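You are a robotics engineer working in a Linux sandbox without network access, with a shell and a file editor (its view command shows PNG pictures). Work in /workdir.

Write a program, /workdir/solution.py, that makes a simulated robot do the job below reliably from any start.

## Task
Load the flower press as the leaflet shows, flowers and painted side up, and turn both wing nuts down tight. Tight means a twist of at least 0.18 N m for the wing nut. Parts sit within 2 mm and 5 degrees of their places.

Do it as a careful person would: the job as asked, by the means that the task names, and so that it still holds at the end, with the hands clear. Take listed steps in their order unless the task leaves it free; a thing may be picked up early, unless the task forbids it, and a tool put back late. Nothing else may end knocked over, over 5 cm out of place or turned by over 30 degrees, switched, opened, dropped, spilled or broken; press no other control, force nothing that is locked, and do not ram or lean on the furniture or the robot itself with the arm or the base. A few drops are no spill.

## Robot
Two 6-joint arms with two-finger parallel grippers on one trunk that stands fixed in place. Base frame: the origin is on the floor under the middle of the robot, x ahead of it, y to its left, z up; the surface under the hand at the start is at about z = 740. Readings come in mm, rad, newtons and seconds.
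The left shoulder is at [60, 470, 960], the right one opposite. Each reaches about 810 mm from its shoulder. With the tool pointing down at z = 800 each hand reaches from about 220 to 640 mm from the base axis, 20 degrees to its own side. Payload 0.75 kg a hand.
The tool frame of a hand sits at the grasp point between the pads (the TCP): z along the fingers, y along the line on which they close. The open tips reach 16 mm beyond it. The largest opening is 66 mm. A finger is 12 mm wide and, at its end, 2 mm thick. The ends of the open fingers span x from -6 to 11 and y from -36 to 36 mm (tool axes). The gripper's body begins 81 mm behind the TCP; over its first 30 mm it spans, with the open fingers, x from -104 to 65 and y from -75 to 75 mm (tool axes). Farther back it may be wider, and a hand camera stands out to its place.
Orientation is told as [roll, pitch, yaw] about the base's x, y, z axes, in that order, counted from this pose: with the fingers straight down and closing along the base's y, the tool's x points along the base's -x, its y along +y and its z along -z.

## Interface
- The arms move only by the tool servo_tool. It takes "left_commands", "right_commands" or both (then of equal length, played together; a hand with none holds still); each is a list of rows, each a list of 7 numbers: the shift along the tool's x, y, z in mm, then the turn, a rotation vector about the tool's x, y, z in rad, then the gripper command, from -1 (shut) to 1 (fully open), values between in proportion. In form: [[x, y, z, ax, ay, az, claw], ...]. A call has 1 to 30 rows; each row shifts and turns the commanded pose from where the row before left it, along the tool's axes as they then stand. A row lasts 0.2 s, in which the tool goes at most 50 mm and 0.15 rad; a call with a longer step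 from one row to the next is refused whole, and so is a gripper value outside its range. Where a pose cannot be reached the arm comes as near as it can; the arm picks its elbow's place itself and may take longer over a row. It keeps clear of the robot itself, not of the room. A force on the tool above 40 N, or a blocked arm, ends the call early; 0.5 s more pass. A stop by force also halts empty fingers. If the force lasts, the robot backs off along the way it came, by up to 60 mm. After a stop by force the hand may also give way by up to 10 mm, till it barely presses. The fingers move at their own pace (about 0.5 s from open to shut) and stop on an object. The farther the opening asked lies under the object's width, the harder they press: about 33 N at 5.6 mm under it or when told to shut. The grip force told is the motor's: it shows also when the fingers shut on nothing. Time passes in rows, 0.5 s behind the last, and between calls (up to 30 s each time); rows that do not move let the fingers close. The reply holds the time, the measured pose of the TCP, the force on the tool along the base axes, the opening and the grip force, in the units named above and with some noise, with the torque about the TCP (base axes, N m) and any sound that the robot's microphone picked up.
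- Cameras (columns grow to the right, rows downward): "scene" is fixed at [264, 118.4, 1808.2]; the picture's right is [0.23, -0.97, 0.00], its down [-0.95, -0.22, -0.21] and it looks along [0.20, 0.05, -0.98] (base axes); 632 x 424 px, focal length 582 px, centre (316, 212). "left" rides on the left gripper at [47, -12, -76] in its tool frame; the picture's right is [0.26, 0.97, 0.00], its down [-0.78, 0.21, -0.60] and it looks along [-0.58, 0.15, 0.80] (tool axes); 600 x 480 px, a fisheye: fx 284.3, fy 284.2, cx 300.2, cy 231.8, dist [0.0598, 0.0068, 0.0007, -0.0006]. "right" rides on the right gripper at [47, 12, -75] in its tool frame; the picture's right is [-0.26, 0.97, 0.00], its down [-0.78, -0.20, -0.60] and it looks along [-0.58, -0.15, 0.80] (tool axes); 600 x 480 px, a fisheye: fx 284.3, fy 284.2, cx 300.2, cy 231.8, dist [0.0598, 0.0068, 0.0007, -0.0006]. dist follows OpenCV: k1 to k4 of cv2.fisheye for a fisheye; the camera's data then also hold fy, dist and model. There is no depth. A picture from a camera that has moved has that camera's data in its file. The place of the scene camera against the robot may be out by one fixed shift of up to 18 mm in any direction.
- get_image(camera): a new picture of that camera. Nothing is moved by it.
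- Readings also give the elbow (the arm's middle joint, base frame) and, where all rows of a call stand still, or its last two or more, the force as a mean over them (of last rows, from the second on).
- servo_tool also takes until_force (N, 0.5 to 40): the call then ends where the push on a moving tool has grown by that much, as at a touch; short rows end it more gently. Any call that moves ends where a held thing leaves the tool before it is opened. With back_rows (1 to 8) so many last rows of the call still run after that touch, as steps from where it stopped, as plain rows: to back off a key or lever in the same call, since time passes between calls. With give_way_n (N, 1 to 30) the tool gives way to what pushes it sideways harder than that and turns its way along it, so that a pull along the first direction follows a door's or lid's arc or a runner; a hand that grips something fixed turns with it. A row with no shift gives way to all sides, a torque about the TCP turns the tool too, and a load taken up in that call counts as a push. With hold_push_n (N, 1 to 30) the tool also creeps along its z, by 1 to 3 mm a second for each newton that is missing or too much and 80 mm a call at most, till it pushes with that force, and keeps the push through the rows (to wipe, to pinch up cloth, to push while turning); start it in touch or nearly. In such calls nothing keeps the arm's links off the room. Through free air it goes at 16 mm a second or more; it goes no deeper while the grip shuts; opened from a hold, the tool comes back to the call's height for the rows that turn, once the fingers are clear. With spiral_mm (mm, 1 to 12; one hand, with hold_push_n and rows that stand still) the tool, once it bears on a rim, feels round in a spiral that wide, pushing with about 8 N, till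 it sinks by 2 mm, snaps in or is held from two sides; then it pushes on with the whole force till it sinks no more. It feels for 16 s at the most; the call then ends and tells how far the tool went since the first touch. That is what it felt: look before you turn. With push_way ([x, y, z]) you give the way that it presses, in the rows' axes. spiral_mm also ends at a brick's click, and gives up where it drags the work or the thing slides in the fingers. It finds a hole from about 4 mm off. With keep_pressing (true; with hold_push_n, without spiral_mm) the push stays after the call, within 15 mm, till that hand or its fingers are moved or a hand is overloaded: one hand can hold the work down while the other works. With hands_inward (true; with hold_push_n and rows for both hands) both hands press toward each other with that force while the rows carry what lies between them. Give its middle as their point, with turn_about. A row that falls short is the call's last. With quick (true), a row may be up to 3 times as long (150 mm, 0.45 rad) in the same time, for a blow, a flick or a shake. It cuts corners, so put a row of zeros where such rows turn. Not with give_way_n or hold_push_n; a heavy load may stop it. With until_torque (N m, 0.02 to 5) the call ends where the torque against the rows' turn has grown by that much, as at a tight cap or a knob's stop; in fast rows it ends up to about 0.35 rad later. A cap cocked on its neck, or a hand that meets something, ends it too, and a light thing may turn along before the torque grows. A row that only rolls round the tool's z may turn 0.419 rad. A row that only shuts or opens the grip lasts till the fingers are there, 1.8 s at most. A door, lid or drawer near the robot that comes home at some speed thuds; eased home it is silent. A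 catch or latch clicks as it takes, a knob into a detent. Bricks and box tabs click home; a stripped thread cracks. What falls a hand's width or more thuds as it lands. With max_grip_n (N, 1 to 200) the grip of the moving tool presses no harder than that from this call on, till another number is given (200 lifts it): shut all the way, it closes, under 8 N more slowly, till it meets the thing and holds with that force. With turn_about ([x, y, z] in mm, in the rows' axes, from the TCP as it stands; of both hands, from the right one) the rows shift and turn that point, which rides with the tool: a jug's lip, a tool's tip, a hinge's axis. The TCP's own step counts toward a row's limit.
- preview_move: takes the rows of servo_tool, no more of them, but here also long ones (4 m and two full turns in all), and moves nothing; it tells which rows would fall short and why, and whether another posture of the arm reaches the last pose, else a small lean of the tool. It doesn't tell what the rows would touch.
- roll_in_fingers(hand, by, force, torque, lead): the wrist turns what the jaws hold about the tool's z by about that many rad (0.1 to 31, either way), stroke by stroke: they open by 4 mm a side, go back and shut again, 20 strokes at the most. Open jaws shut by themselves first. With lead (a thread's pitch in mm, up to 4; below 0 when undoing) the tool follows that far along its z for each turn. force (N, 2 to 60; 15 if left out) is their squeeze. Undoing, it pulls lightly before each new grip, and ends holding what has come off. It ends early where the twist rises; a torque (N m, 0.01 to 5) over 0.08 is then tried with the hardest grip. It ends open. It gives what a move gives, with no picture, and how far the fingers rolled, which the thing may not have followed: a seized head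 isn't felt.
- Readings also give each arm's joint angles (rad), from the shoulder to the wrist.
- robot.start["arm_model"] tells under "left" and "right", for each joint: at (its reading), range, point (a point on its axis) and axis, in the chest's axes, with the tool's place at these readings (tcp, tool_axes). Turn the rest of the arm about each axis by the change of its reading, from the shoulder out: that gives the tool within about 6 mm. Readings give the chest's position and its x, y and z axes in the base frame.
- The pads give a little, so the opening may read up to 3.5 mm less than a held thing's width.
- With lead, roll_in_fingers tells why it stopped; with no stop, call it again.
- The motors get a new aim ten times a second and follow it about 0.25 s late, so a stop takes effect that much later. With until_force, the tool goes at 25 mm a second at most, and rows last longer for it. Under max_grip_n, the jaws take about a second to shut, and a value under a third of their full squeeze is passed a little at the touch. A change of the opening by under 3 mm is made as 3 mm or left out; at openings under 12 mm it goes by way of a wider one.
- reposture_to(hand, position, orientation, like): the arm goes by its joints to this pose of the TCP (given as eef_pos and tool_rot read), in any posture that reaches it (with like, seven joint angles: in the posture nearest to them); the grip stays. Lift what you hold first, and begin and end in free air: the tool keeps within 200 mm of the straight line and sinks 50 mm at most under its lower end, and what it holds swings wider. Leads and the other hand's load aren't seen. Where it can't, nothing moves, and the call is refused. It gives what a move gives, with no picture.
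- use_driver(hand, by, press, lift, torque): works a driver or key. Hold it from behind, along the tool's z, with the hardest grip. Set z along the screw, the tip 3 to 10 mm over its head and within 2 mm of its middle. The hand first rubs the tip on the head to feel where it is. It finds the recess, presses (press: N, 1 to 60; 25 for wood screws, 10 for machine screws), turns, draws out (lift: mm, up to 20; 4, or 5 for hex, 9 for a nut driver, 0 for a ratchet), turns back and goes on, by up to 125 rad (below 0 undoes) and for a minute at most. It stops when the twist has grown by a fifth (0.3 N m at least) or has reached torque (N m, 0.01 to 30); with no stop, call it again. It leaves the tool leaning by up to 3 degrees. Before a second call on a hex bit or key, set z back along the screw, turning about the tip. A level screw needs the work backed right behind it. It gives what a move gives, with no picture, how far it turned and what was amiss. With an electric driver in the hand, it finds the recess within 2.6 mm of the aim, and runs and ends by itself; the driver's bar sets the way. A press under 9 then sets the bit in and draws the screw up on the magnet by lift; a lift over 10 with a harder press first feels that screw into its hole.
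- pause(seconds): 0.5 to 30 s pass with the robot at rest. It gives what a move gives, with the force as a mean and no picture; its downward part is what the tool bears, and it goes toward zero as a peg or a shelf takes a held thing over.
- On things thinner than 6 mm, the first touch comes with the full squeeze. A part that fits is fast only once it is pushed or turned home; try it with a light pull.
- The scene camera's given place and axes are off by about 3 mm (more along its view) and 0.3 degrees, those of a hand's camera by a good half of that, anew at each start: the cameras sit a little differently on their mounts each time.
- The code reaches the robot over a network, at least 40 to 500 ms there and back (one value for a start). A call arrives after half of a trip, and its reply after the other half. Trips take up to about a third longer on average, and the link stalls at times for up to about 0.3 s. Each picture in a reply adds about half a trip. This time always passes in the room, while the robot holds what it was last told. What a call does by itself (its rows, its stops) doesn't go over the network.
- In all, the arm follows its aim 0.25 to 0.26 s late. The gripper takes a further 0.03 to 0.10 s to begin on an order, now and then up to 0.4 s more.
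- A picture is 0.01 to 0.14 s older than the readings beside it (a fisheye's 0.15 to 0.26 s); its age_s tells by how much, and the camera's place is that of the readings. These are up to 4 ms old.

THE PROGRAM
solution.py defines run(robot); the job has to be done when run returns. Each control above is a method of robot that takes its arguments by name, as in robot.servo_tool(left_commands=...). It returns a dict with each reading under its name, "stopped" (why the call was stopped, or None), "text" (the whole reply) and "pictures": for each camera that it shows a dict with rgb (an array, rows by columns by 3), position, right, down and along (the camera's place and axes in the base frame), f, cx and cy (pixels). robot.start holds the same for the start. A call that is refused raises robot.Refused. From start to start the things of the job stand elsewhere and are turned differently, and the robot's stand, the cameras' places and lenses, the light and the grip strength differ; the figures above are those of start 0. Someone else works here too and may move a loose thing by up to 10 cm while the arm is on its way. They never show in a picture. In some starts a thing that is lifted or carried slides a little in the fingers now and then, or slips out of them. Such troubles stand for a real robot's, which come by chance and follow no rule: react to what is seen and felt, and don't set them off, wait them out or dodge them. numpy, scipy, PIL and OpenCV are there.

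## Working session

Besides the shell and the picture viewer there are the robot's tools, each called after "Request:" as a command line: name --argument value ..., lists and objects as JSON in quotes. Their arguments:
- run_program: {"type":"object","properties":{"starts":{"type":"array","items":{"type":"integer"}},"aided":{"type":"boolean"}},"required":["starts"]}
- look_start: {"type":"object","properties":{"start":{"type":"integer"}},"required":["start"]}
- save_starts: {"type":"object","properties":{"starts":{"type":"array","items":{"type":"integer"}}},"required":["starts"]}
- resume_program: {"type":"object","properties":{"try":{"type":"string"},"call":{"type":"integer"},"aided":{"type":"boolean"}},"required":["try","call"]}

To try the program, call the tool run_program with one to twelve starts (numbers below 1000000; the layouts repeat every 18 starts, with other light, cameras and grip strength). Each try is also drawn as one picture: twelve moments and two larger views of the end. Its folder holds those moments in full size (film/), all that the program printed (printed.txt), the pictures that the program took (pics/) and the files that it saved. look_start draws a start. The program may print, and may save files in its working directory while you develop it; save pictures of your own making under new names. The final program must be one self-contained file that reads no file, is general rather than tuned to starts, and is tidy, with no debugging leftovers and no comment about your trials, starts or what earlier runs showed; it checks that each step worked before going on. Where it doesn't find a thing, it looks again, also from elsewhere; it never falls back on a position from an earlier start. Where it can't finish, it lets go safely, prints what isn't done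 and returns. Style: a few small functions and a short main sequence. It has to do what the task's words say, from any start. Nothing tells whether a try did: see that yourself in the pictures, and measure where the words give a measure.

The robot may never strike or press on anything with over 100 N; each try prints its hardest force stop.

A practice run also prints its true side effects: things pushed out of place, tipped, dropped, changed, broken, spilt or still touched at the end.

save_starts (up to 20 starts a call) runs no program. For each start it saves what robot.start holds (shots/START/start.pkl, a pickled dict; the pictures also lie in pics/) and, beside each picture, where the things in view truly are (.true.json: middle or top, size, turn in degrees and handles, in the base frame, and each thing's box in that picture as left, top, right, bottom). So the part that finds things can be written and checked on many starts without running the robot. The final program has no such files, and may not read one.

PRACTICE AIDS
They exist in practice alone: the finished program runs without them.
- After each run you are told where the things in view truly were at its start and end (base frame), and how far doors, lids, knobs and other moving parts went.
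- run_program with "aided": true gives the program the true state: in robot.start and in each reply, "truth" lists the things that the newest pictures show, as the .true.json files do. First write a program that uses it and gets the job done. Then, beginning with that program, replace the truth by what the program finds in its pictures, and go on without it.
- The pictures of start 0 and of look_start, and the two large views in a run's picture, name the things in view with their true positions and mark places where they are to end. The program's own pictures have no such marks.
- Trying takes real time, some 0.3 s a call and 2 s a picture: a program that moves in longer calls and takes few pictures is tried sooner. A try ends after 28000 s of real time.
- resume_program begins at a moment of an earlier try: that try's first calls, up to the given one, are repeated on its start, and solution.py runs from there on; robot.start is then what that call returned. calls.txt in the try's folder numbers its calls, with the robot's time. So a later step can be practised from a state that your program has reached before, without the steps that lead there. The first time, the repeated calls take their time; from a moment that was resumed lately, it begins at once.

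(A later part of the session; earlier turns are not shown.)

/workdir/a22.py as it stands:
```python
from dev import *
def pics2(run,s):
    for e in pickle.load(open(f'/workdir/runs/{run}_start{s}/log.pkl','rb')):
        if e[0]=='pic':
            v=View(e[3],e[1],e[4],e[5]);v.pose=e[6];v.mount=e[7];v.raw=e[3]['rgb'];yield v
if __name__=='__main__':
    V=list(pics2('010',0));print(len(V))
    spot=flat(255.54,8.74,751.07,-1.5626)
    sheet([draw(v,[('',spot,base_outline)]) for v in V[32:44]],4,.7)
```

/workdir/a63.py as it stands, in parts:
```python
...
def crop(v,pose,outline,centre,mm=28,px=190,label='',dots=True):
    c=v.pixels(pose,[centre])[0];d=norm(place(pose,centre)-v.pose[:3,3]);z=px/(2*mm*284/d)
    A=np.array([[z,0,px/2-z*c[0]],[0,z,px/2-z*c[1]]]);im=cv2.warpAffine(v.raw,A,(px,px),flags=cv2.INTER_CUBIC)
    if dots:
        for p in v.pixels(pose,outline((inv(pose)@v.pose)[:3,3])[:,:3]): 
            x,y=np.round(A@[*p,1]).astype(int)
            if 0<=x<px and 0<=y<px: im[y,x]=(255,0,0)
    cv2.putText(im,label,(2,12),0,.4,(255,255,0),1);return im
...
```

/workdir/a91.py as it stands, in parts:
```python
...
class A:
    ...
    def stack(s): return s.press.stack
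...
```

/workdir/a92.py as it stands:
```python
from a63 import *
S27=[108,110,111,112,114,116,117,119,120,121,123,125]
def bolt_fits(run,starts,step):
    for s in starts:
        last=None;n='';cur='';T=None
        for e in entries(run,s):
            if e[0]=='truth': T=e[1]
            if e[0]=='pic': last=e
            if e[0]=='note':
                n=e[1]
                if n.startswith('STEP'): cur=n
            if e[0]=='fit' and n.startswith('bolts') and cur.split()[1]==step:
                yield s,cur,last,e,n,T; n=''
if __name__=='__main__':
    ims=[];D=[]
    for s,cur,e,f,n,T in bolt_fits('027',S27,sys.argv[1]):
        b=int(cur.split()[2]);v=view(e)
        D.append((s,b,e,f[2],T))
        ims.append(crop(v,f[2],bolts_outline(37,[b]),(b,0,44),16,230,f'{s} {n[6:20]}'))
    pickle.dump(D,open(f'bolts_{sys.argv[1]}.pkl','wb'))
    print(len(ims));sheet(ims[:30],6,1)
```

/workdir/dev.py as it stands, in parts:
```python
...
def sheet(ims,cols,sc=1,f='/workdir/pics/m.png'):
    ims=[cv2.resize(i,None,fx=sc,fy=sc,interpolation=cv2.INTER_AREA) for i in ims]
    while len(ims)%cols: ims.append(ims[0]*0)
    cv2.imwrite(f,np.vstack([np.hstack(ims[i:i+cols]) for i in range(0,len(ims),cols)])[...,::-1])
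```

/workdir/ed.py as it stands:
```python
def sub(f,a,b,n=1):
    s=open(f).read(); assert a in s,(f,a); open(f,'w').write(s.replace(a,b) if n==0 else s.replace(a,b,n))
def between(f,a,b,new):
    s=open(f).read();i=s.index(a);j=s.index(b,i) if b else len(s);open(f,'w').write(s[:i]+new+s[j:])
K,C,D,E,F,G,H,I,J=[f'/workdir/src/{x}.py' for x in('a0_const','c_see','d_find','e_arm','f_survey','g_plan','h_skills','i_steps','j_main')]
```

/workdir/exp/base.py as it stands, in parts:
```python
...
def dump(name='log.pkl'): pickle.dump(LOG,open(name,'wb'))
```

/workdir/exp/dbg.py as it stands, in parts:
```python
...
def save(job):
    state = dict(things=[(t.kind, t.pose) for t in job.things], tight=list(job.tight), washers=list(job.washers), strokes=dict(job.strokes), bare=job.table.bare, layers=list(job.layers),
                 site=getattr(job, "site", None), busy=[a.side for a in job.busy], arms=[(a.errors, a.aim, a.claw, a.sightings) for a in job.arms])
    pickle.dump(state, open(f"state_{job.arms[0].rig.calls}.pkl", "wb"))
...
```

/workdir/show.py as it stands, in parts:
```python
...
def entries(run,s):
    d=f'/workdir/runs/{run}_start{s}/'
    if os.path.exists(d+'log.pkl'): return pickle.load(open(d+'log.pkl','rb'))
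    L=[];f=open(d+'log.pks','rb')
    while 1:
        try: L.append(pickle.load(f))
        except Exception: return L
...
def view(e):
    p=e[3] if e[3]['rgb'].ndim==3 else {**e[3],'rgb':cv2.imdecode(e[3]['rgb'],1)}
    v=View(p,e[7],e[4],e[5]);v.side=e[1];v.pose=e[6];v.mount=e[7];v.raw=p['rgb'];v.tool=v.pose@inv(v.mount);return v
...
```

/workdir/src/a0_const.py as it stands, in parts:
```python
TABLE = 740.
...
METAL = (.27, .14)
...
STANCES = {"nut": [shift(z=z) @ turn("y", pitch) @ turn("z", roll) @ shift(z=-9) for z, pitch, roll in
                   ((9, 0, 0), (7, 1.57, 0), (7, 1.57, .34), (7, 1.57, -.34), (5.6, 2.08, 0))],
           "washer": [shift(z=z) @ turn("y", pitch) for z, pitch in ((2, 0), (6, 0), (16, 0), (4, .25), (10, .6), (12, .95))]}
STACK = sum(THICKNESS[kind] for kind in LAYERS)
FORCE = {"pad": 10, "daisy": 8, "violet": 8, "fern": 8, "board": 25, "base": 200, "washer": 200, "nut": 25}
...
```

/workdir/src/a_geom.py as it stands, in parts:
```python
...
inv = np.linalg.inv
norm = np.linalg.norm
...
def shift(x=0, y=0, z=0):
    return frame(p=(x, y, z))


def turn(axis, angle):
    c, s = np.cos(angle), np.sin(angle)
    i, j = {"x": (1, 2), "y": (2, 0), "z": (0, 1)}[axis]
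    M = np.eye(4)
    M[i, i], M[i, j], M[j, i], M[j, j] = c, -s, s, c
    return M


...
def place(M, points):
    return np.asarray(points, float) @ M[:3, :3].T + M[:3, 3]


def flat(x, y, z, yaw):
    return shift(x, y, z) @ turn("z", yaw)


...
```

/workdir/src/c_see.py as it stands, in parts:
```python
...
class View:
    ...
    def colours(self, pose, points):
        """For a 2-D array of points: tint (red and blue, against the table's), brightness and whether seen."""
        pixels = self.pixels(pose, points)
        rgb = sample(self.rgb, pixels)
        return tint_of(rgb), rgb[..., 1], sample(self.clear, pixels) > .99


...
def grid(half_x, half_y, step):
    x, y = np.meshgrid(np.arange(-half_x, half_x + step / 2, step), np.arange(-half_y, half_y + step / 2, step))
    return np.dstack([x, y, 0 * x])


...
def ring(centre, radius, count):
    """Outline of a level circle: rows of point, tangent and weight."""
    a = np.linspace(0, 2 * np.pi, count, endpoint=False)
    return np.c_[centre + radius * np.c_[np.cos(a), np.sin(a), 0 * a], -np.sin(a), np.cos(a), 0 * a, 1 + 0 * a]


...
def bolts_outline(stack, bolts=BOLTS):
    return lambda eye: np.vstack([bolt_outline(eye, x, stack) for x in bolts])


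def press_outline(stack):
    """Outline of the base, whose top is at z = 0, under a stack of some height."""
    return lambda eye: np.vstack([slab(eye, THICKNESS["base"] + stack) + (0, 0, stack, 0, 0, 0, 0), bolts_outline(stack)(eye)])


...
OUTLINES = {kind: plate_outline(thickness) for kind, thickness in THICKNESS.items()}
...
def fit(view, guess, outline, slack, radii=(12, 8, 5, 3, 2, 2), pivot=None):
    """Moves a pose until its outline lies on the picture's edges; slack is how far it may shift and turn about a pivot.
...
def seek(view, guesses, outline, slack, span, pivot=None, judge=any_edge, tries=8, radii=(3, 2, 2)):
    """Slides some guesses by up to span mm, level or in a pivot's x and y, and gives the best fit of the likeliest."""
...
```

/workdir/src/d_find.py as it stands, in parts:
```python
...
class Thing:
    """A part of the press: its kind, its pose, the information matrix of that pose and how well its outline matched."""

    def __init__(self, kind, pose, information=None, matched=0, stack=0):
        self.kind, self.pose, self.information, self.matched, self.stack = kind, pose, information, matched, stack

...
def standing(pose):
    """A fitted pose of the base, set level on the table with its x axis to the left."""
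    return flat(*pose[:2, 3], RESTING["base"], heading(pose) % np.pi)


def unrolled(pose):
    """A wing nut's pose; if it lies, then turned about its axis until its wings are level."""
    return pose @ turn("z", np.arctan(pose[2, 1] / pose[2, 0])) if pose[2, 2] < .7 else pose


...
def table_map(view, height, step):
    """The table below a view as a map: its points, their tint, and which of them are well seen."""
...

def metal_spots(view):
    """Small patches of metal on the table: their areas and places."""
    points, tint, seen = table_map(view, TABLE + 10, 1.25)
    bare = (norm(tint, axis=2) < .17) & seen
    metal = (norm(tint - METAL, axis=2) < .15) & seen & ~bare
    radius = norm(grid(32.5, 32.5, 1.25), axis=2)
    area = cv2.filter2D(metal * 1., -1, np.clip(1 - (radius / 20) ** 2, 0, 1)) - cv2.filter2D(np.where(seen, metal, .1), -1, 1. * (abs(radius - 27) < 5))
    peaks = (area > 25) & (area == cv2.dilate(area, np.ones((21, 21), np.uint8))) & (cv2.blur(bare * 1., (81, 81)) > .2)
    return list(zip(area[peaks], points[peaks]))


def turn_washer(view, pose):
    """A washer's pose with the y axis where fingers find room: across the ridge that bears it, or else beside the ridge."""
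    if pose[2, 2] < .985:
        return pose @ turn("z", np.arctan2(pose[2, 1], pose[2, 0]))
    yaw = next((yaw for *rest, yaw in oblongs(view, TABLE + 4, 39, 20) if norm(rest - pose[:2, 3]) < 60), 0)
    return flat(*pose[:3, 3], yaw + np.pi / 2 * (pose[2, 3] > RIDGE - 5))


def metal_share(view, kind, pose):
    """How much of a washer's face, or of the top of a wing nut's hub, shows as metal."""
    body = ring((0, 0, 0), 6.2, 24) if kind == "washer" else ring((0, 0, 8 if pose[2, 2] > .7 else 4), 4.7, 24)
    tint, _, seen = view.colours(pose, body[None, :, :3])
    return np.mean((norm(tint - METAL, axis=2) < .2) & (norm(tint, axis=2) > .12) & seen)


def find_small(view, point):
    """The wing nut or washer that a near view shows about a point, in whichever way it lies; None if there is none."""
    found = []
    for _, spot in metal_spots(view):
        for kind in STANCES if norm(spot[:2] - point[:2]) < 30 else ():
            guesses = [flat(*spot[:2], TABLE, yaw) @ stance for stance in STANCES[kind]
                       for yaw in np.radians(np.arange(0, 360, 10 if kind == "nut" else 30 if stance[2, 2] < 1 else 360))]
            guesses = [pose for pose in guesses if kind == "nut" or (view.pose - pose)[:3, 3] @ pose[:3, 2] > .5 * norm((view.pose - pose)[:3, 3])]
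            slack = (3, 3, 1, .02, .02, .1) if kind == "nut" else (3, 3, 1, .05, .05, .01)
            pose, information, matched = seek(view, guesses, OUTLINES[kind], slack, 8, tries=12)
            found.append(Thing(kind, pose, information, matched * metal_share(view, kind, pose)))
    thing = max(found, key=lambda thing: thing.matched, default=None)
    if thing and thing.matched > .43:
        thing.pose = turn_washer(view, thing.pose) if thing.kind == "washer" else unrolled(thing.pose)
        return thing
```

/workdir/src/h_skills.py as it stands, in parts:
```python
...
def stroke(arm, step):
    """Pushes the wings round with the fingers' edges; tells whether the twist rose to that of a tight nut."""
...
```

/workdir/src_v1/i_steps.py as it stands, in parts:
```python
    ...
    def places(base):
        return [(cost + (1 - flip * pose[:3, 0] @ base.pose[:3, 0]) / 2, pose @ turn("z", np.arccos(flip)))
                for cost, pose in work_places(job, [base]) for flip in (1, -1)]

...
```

View /workdir/pics/m.png

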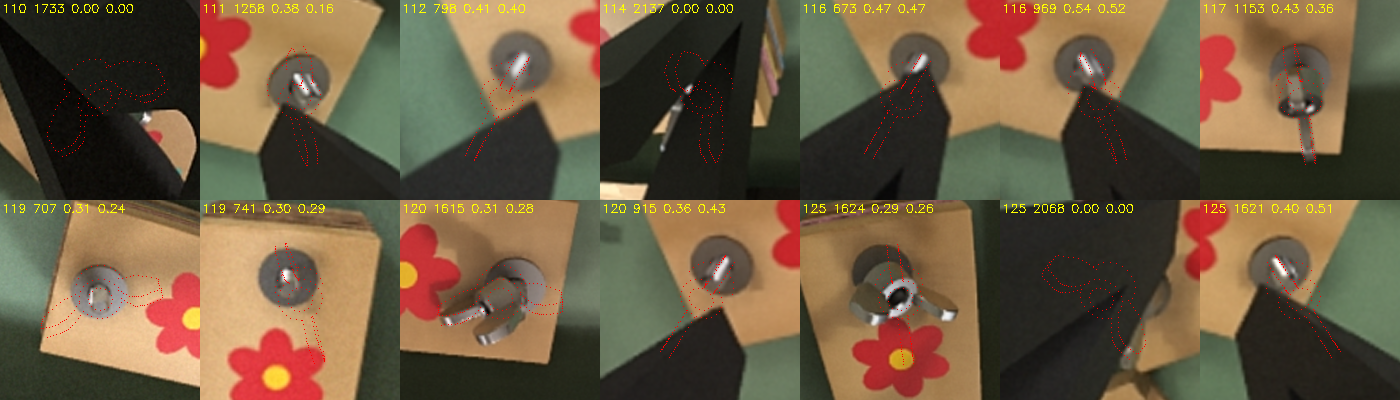

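```bash
cd /workdir
cat > a102.py <<'E'
from a92 import *
# pairs of near views of spots that were examined, with the truth
D=[]
for s in S27:
    P=[];spots=[]
    for e in entries('027',s):
        if e[0]=='truth': T=e[1];call=e[2]
        if e[0]=='pic': P.append((e,T,call))
        if e[0]=='note' and e[1].startswith('small'):
            import re
            spots.append((len(P)-1,np.array([float(x) for x in re.findall(r'-?\d+\.\d*',e[1])[:3]]),'None' not in e[1]))
    def small(T,p,r=25): return [(t['name'][:4],t['centre'],t.get('yaw')) for t in T if t['name'][:4] in('wing','wash') and max(t['size'])<40 and norm(np.array(t['centre'][:2])-p[:2])<r and t['centre'][2]<765]
    seen=set()
    for i,p,found in spots:
        e,T,call=P[i];t=small(T,p);p=np.r_[p[:2],750]
        key=str(t) if t else tuple((p//30).tolist())
        if key in seen or not(t or found): continue
        u=(e[6][:3,3]-p)/norm(e[6][:3,3]-p);best=None
        for j in sorted(range(len(P)),key=lambda j:abs(j-i)):
            e2,T2,c2=P[j];c=place(inv(e2[6]),p);w=(e2[6][:3,3]-p)/norm(e2[6][:3,3]-p)
            if e2[1]==e[1] and 100<norm(c)<230 and c[2]>0 and norm(c[:2])/c[2]<.7 and c[1]/c[2]<-.02 and u@w<np.cos(.22) and small(T2,p)==t: best=j;break
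        if best is not None: seen.add(key);D.append((s,call,p,t,e,P[best][0]))
pickle.dump(D,open('pairs.pkl','wb'));print(len(D),Counter(d[3][0][0] if d[3] else None for d in D))
E
python a102.py; cat dev2.py | head -30; cat build.sh
```

```text
125 Counter({'wing': 73, 'wash': 29, None: 23})
from a22 import *
for f in('e_arm','f_survey','g_plan','h_skills','i_steps'): exec(open(f'/workdir/src/{f}.py').read())
def note(*a): print(*a)
def record(*a): pass
class FakeArm(Arm):
    def __init__(self,side):
        self.side,self.sign,self.sightings=side,1 if side=='left' else -1,[];self.adjust(0*ERRORS)
def calibrated(V):
    arms={s:FakeArm(s) for s in('left','right')}
    for v in V:
        a=arms[v.side];a.posed(v)
        for p in find_plates(v): a.remember(v,p)
    for a in arms.values(): calibrate([a])
    calibrate(list(arms.values()))
    return arms
def survey_views(run,s):
    V=[]
    for e in pickle.load(open(f'/workdir/runs/{run}_start{s}/log.pkl','rb')):
        if e[0]=='note' and e[1].startswith('groups'): break
        if e[0]=='pic':
            v=View(e[3],e[1],e[4],e[5]);v.raw=e[3]['rgb'];V.append(v)
    return V
def stored(f):
    for k,L in pickle.load(open(f,'rb')).items():
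        def gen(L=L):
            for side,q,raw,pose,focal,centre,lens,op in L:
                v=View(dict(f=focal[0],fy=focal[1],cx=centre[0],cy=centre[1],dist=list(lens[:4][::-1]),rgb=raw),MOUNT[side],q,op);v.side=side;v.pose,v.raw=pose,raw;yield v
        yield k,gen()
#!/bin/sh
cd /workdir; cat src/a_geom.py src/a0_const.py src/c_see.py src/d_find.py src/e_arm.py src/f_survey.py src/g_plan.py src/h_skills.py src/i_steps.py src/j_main.py exp/dbg.py "$@" > solution.py
```

```bash
cd /workdir && cp -r src src_027 && python - <<'E'
from ed import *
between(D,'def metal_spots','def turn_washer','''def metal_spots(view, ground=TABLE):
    """Small patches of metal that lie at some height within the table's bounds: their areas and places."""
    points, tint, seen = table_map(view, ground + 10, 1.25)
    bare = (norm(tint, axis=2) < .17) & seen
    metal = (norm(tint - METAL, axis=2) < .15) & seen & ~bare
    radius = norm(grid(32.5, 32.5, 1.25), axis=2)
    area = cv2.filter2D(metal * 1., -1, np.clip(1 - (radius / 20) ** 2, 0, 1)) - cv2.filter2D(np.where(seen, metal, .1), -1, 1. * (abs(radius - 27) < 5))
    within = cv2.erode(bare.astype(np.uint8), np.ones((11, 11), np.uint8))
    if within.any():
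        cv2.fillConvexPoly(within, cv2.convexHull(cv2.findNonZero(within)), 1)
    peaks = (area > 25) & (area == cv2.dilate(area, np.ones((21, 21), np.uint8))) & (within > 0) & (abs(points[..., 0] - 473) < 257)
    return list(zip(area[peaks], points[peaks]))


''')
between(D,'def metal_share',None,'''def metal_share(view, kind, pose):
    """How much of a washer's face, or of a wing nut's hub, shows as metal while the ground about it does not."""
    body = ring((0, 0, 0), 6.2, 24) if kind == "washer" else ring((0, 0, 8 if pose[2, 2] > .7 else 4), 4.7, 24)
    points = np.stack([place(pose, body[:, :3]), ring(place(pose, body[:, :3].mean(0)), 24, 24)[:, :3]])
    tint, _, seen = view.colours(np.eye(4), points)
    inside, outside = np.mean((norm(tint - METAL, axis=2) < .2) & (norm(tint, axis=2) > .12) & seen, 1)
    return inside * min(1.3 - outside, 1)


def small_guesses(view, point):
    """The ways in which a wing nut or a washer may lie about a point 10 mm above its ground, fitted to a near view."""
    spots = [spot for _, spot in metal_spots(view, point[2] - 10) if norm(spot[:2] - point[:2]) < 30]
    for spot, kind in product(spots, STANCES):
        for stance in STANCES[kind]:
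            step = 10 if kind == "nut" else 30 if stance[2, 2] < 1 else 360
            guesses = [flat(*spot - (0, 0, 10), yaw) @ stance for yaw in np.radians(np.arange(0, 360, step))]
            pose, _, matched = seek(view, guesses, OUTLINES[kind], SMALL_SLACK[kind], 8, tries=5)
            if matched * metal_share(view, kind, pose) > .3:
                yield Thing(kind, pose, matched=matched * metal_share(view, kind, pose), ground=point[2] - 10)


def confirm_small(view, guesses):
    """The guess that a view from another side bears out best; None if it bears out none."""
    for thing in guesses:
        pose, _, matched = seek(view, [thing.pose], thing.outline, SMALL_SLACK[thing.kind], 4, tries=3)
        thing.matched = np.sqrt(thing.matched * matched * metal_share(view, thing.kind, pose))
    thing = max(guesses, key=lambda thing: thing.matched)
    if thing.matched > .43:
        thing.pose = turn_washer(view, thing.pose) if thing.kind == "washer" else unrolled(thing.pose)
        return thing
''')
sub(D,'matched=0, stack=0):\n        self.kind, self.pose, self.information, self.matched, self.stack = kind, pose, information, matched, stack',
 'matched=0, stack=0, ground=TABLE):\n        self.kind, self.pose, self.information, self.matched = kind, pose, information, matched\n        self.stack, self.ground = stack, ground')
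sub(K,'STACK = sum','SMALL_SLACK = {"nut": (3, 3, 1, .02, .02, .1), "washer": (3, 3, 1, .05, .05, .01)}\nSTACK = sum')
E
cat > a103.py <<'E'
from a92 import *
import time
D=pickle.load(open('pairs.pkl','rb'));R=[];t0=time.time()
part=int(sys.argv[1])
for i,(s,call,p,t,e,e2) in enumerate(D):
    if i%2!=part: continue
    v,v2=view(e),view(e2)
    G=list(small_guesses(v,p));first=[g.matched for g in G]
    best=confirm_small(v2,G) if G else None
    R.append((i,[(g.kind,g.pose,f,g.matched) for g,f in zip(G,first)]))
pickle.dump(R,open(f'pairs_res{part}.pkl','wb'));print(time.time()-t0)
E
(python a103.py 0 & python a103.py 1; wait)
cat > a104.py <<'E'
from a92 import *
D=pickle.load(open('pairs.pkl','rb'));R=sorted(pickle.load(open('pairs_res0.pkl','rb'))+pickle.load(open('pairs_res1.pkl','rb')),key=lambda r:r[0])
ims=[];good=[];false=[]
for i,G in R:
    s,call,p,t,e,e2=D[i];G=sorted(G,key=lambda g:-g[3])
    cz=lambda g: place(g[1],(0,0,9 if g[0]=='nut' else -1))[2]
    txt=[f'{g[0][0]} z{cz(g):.0f} a{g[1][2,2]:.1f} {g[2]:.2f}/{g[3]:.2f}' for g in G[:3]]
    if not t: false.append(round(G[0][3],2) if G else 0);continue
    ok=G and G[0][0][0]==('n' if t[0][0]=='wing' else 'w') and abs(cz(G[0])-t[0][1][2])<1.2
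    if ok: good.append(G[0][3])
    if not ok or G[0][3]<.5:
        print(i,s,call,t[0],txt)
        if G: ims+=[crop(view(x),G[0][1],OUTLINES[G[0][0]],(0,0,9 if G[0][0]=='nut' else 0),26,170,f'{i}') for x in(e,e2)]
print(len(good),np.percentile(good,[0,10,50]),sorted(false));sheet(ims[:48],8,1)
E
python a104.py
```

```text
49.70918560028076
52.0755090713501
1 108 73 ('wash', [343.0, 98.0, 755.0], -95.0) []
8 108 1447 ('wash', [290.0, -66.0, 741.0], -145.0) ['n z747 a0.0 0.40/0.18', 'n z747 a0.0 0.38/0.15', 'n z747 a-0.0 0.32/0.15']
11 108 2064 ('wash', [284.0, -39.0, 741.0], 9.0) []
20 110 1132 ('wing', [343.0, -133.0, 749.0], 53.0) ['n z747 a0.0 0.34/0.21', 'n z747 a0.0 0.34/0.14', 'n z749 a1.0 0.64/0.00']
21 110 1238 ('wing', [339.0, -142.0, 749.0], -21.0) ['w z741 a1.0 0.44/0.43', 'n z747 a-0.0 0.38/0.39']
30 111 883 ('wing', [262.0, -161.0, 746.0], -12.0) ['n z747 a-0.0 0.45/0.00', 'n z747 a-0.0 0.51/0.00', 'n z747 a-0.0 0.54/0.00']
34 112 83 ('wash', [376.0, 61.0, 755.0], -107.0) ['n z747 a0.0 0.32/0.00', 'w z741 a1.0 0.31/0.00', 'w z745 a1.0 0.40/0.00']
35 112 93 ('wash', [482.0, 45.0, 755.0], -105.0) ['w z741 a1.0 0.59/0.00', 'w z745 a1.0 0.67/0.00', 'w z755 a1.0 0.81/0.00']
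36 112 117 ('wing', [368.0, 211.0, 746.0], 93.0) ['w z751 a0.6 0.33/0.30']
43 114 72 ('wing', [386.0, 4.0, 747.0], 156.0) ['n z747 a-0.0 0.40/0.50', 'n z747 a-0.0 0.37/0.42', 'n z747 a-0.0 0.32/0.38']
45 114 169 ('wash', [457.0, 49.0, 755.0], -85.0) ['w z752 a0.6 0.53/0.07', 'w z741 a1.0 0.42/0.00', 'w z745 a1.0 0.43/0.00']
46 114 173 ('wash', [481.0, 147.0, 755.0], -94.0) ['w z749 a0.8 0.46/0.12', 'n z747 a0.0 0.36/0.00', 'n z746 a-0.5 0.31/0.00']
49 114 577 ('wing', [280.0, -180.0, 749.0], 0.0) ['n z749 a1.0 0.63/0.00', 'w z751 a0.6 0.37/0.00']
54 114 1933 ('wing', [307.0, -115.0, 746.0], 100.0) ['n z749 a1.0 0.30/0.00', 'n z747 a-0.0 0.46/0.00', 'n z747 a-0.0 0.47/0.00']
64 116 954 ('wing', [207.0, -62.0, 746.0], -121.0) []
67 117 72 ('wing', [587.0, -53.0, 747.0], -81.0) ['n z747 a-0.0 0.46/0.49', 'w z743 a1.0 0.33/0.32', 'n z747 a-0.0 0.33/0.25']
68 117 77 ('wash', [349.0, 40.0, 755.0], -62.0) []
73 117 1237 ('wing', [180.0, -134.0, 746.0], -154.0) []
77 119 71 ('wing', [405.0, -62.0, 747.0], 21.0) ['n z747 a-0.0 0.59/0.44', 'n z747 a-0.0 0.56/0.32', 'n z747 a-0.0 0.50/0.32']
78 119 76 ('wash', [422.0, 236.0, 755.0], -73.0) []
81 119 618 ('wing', [361.0, -165.0, 749.0], 0.0) ['n z745 a-0.5 0.32/0.13', 'w z751 a0.5 0.34/0.11', 'n z749 a1.0 0.61/0.00']
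84 120 85 ('wash', [484.0, 97.0, 755.0], -68.0) []
85 120 89 ('wash', [392.0, 67.0, 755.0], -86.0) ['n z747 a0.0 0.36/0.00', 'w z741 a1.0 0.45/0.00', 'w z745 a1.0 0.62/0.00']
87 120 625 ('wing', [282.0, -180.0, 749.0], -2.0) ['n z749 a1.0 0.60/0.00']
88 120 911 ('wing', [253.0, -153.0, 749.0], 91.0) ['n z749 a1.0 0.73/0.00', 'n z746 a-0.5 0.48/0.00', 'w z741 a1.0 0.40/0.00']
89 120 980 ('wing', [270.0, -164.0, 747.0], -63.0) []
90 120 984 ('wing', [253.0, -154.0, 749.0], 93.0) ['n z747 a-0.0 0.75/0.80', 'n z747 a-0.0 0.70/0.74', 'n z747 a-0.0 0.52/0.59']
93 120 1339 ('wing', [249.0, -157.0, 749.0], 83.0) ['w z743 a1.0 0.43/0.14', 'w z741 a1.0 0.50/0.14', 'w z745 a1.0 0.50/0.12']
98 121 88 ('wash', [395.0, 105.0, 755.0], -63.0) ['w z741 a1.0 0.37/0.00', 'w z745 a1.0 0.42/0.00', 'w z755 a1.0 0.49/0.00']
104 121 825 ('wash', [528.0, 61.0, 741.0], -103.0) ['w z743 a1.0 0.81/0.81', 'w z741 a1.0 0.74/0.79', 'w z745 a1.0 0.62/0.65']
105 123 67 ('wash', [339.0, 146.0, 755.0], -86.0) []
107 123 75 ('wing', [412.0, 189.0, 747.0], -45.0) ['n z747 a-0.0 0.63/0.46', 'n z747 a-0.0 0.48/0.41', 'n z747 a-0.0 0.62/0.40']
108 123 79 ('wash', [398.0, 80.0, 755.0], -88.0) ['w z752 a0.6 0.58/0.32', 'w z749 a0.8 0.59/0.31', 'w z745 a1.0 0.56/0.29']
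115 125 101 ('wing', [617.0, 120.0, 747.0], 77.0) ['n z747 a-0.0 0.54/0.46', 'n z747 a-0.0 0.32/0.36', 'n z747 a-0.0 0.33/0.32']
118 125 178 ('wing', [298.0, 72.0, 747.0], -44.0) ['n z747 a0.0 0.35/0.00', 'n z747 a0.0 0.40/0.00', 'n z747 a-0.0 0.60/0.00']
122 125 1293 ('wing', [337.0, 329.0, 747.0], 135.0) ['n z746 a-0.0 0.67/0.50', 'n z747 a-0.0 0.56/0.35', 'n z746 a-0.5 0.47/0.33']
77 [0.   0.48 0.63] [0, 0, 0, 0, 0, np.float64(0.0), 0, 0, 0, 0, 0, 0, 0, 0, 0, np.float64(0.13), np.float64(0.21), np.float64(0.24), np.float64(0.26), np.float64(0.37), np.float64(0.39), np.float64(0.41), np.float64(0.46)]
```

View /workdir/pics/m.png

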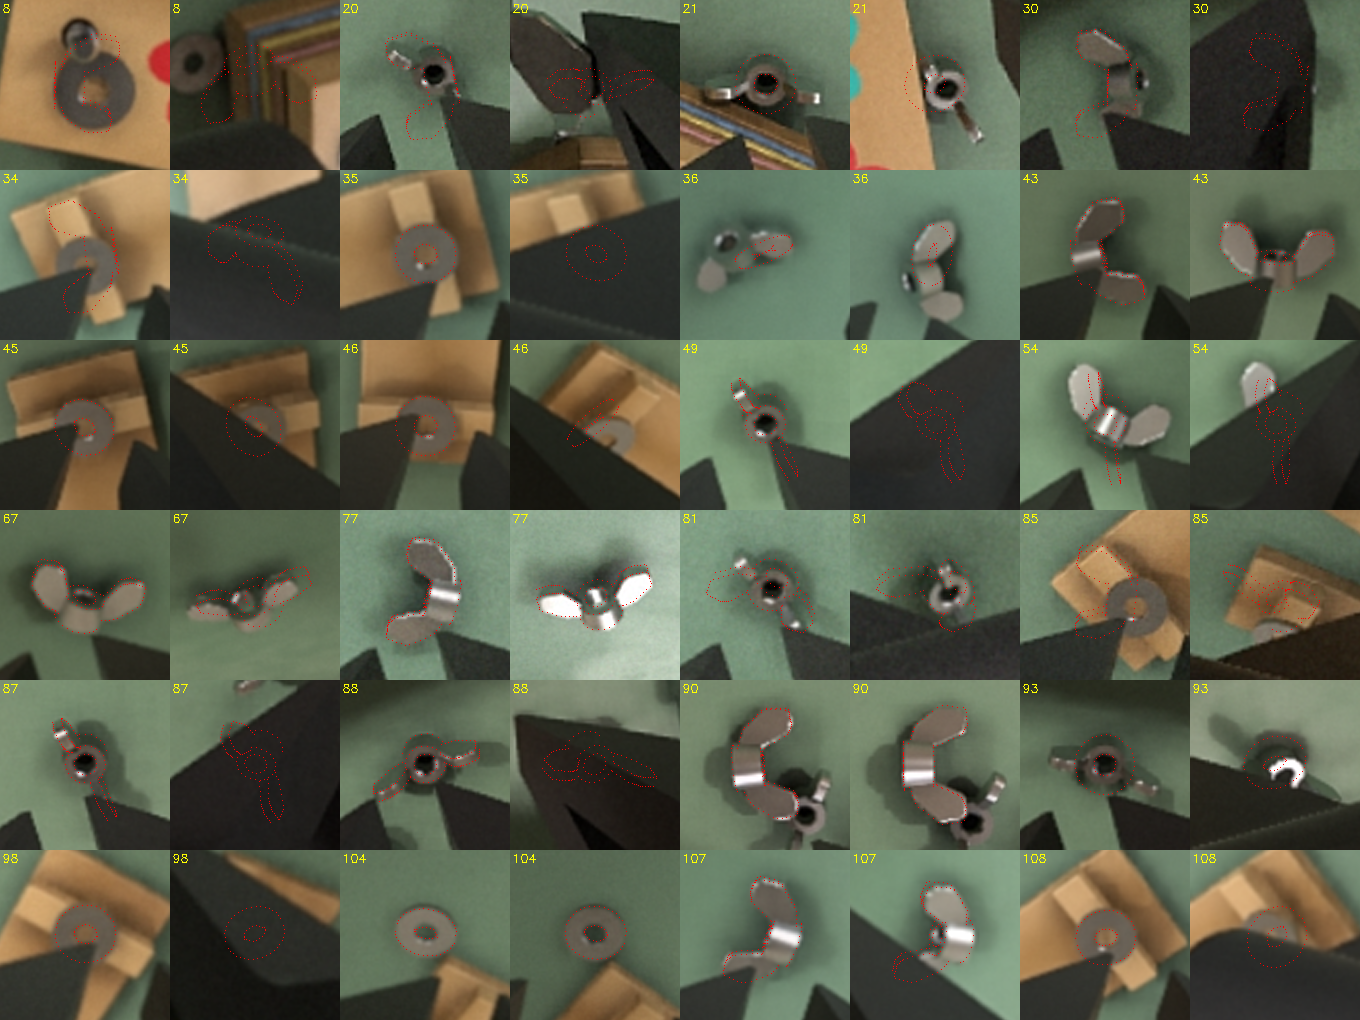

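```bash
cd /workdir && cat > a105.py <<'E'
from a92 import *
D=pickle.load(open('pairs.pkl','rb'));ims=[]
for i,(s,call,p,t,e,e2) in enumerate(D):
    if t and t[0][0]=='wing' and t[0][1][2]==746 and p[0]>215:
      for x in (e,e2)[:1+(i==36)]:
        v=view(x);spots=[q for _,q in metal_spots(v) if norm(q[:2]-p[:2])<30]
        res=[]
        for pitch in (1.57,1.8,1.95,2.08,2.25,2.4):
            G=[flat(*spots[0][:2],740,yaw)@shift(z=5.6)@turn('y',pitch)@shift(z=-9) for yaw in np.radians(np.arange(0,360,10))]
            pose,_,m=seek(v,G,nut_outline,(3,3,1,.1,.1,.1),10,tries=6);res.append((m,pose,pitch))
        m,pose,pitch=max(res,key=lambda r:r[0])
        print(i,t,spots[0],[round(r[0],2) for r in res],'pitch',np.arccos(pose[2,2]).round(2),'roll',pose[2,1].round(2),place(pose,(0,0,9)),metal_share(v,'nut',pose))
        ims.append(crop(v,pose,nut_outline,(0,0,9),24,300,f'{i}'))
sheet(ims,5,1)
E
python a105.py
```

```text
30 [('wing', [262.0, -161.0, 746.0], -12.0)] [ 260.54 -155.66  750.  ] [np.float64(0.52), np.float64(0.49), np.float64(0.62), np.float64(0.63), np.float64(0.54), np.float64(0.47)] pitch 2.09 roll 0.04 [ 269.09 -158.58  745.39] 0.5
36 [('wing', [368.0, 211.0, 746.0], 93.0)] [360.77 210.58 750.  ] [np.float64(0.36), np.float64(0.47), np.float64(0.58), np.float64(0.62), np.float64(0.59), np.float64(0.47)] pitch 2.08 roll 0.01 [362.21 209.64 745.63] 0.4166666666666667
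36 [('wing', [368.0, 211.0, 746.0], 93.0)] [364.11 214.15 750.  ] [np.float64(0.44), np.float64(0.43), np.float64(0.5), np.float64(0.5), np.float64(0.55), np.float64(0.5)] pitch 2.1 roll 0.02 [362.29 209.81 746.62] 0.625
54 [('wing', [307.0, -115.0, 746.0], 100.0)] [ 306.75 -117.31  750.  ] [np.float64(0.56), np.float64(0.63), np.float64(0.59), np.float64(0.66), np.float64(0.63), np.float64(0.6)] pitch 2.09 roll -0.0 [ 309.17 -116.02  745.1 ] 1.0
92 [('wing', [413.0, -148.0, 746.0], 36.0)] [ 412.5 -147.4  750. ] [np.float64(0.47), np.float64(0.61), np.float64(0.76), np.float64(0.75), np.float64(0.69), np.float64(0.66)] pitch 2.03 roll 0.0 [ 412.29 -146.47  744.74] 1.0
```

View /workdir/pics/m.png

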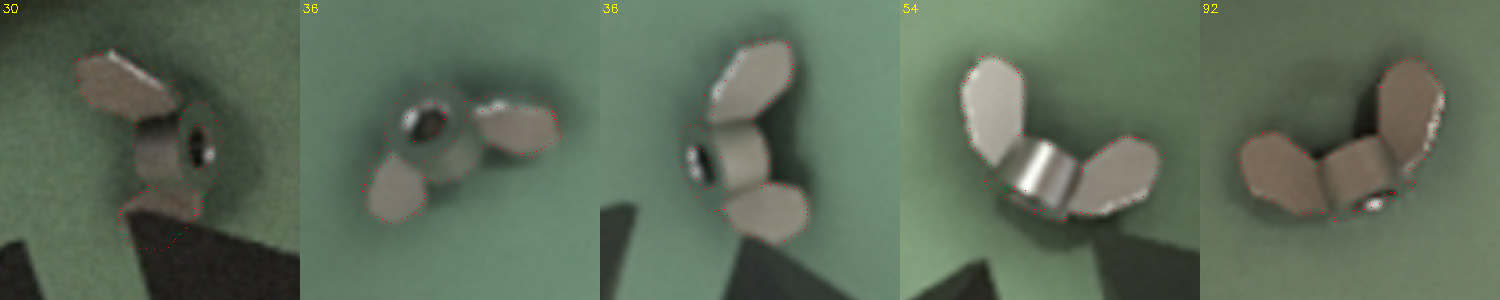

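```bash
cd /workdir && cat > a106.py <<'E'
from a92 import *
rows=[]
for s,cur,e,f,n,T in bolt_fits('027',S27[int(sys.argv[1])::2],'add_layer'):
    v=view(e);stack=f[1];pose=f[2]
    p,info,m=fit(v,pose,bolts_outline(stack),(2,2,3,.001,.001,.02),(2,2,2))
    sd=np.sqrt(inv(info+np.diag(1/np.square((2,2,3,.001,.001,.02))))[2,2])
    zs=[]
    g0=standing(pose);ray=pose[:3,3]-v.pose[:3,3];g0[:3,3]=pose[:3,3]+ray*(754-pose[2,3])/ray[2]
    for sl in (1.5,.3,.15):
        q,_,mm=seek(v,[g0@turn('z',y) for y in (0,-.02,.02)],press_outline(stack),(5,5,sl,.003,.003,.05),9,radii=(5,3,2,2));zs.append(q[2,3]-754)
    rows.append((s,stack,p[2,3]-754,sd,m,*zs))
np.save(f'z{sys.argv[1]}.npy',rows)
E
(python a106.py 0 & python a106.py 1; wait); python -c "
import numpy as np
R=np.vstack([np.load('z0.npy'),np.load('z1.npy')]);R=R[R[:,3]<.6];print(len(R),'ref mean/sd',R[:,2].mean().round(2),R[:,2].std().round(2),R[:,2].min().round(1),R[:,2].max().round(1))
for k in (5,6,7): d=R[:,k]-R[:,2];print(k,d.mean().round(2),d.std().round(2),abs(d).max().round(2))
"
```

```text
101 ref mean/sd 0.34 0.94 -2.0 2.4
5 0.36 0.8 2.39
6 0.06 0.78 1.84
7 -0.19 0.87 2.31
```

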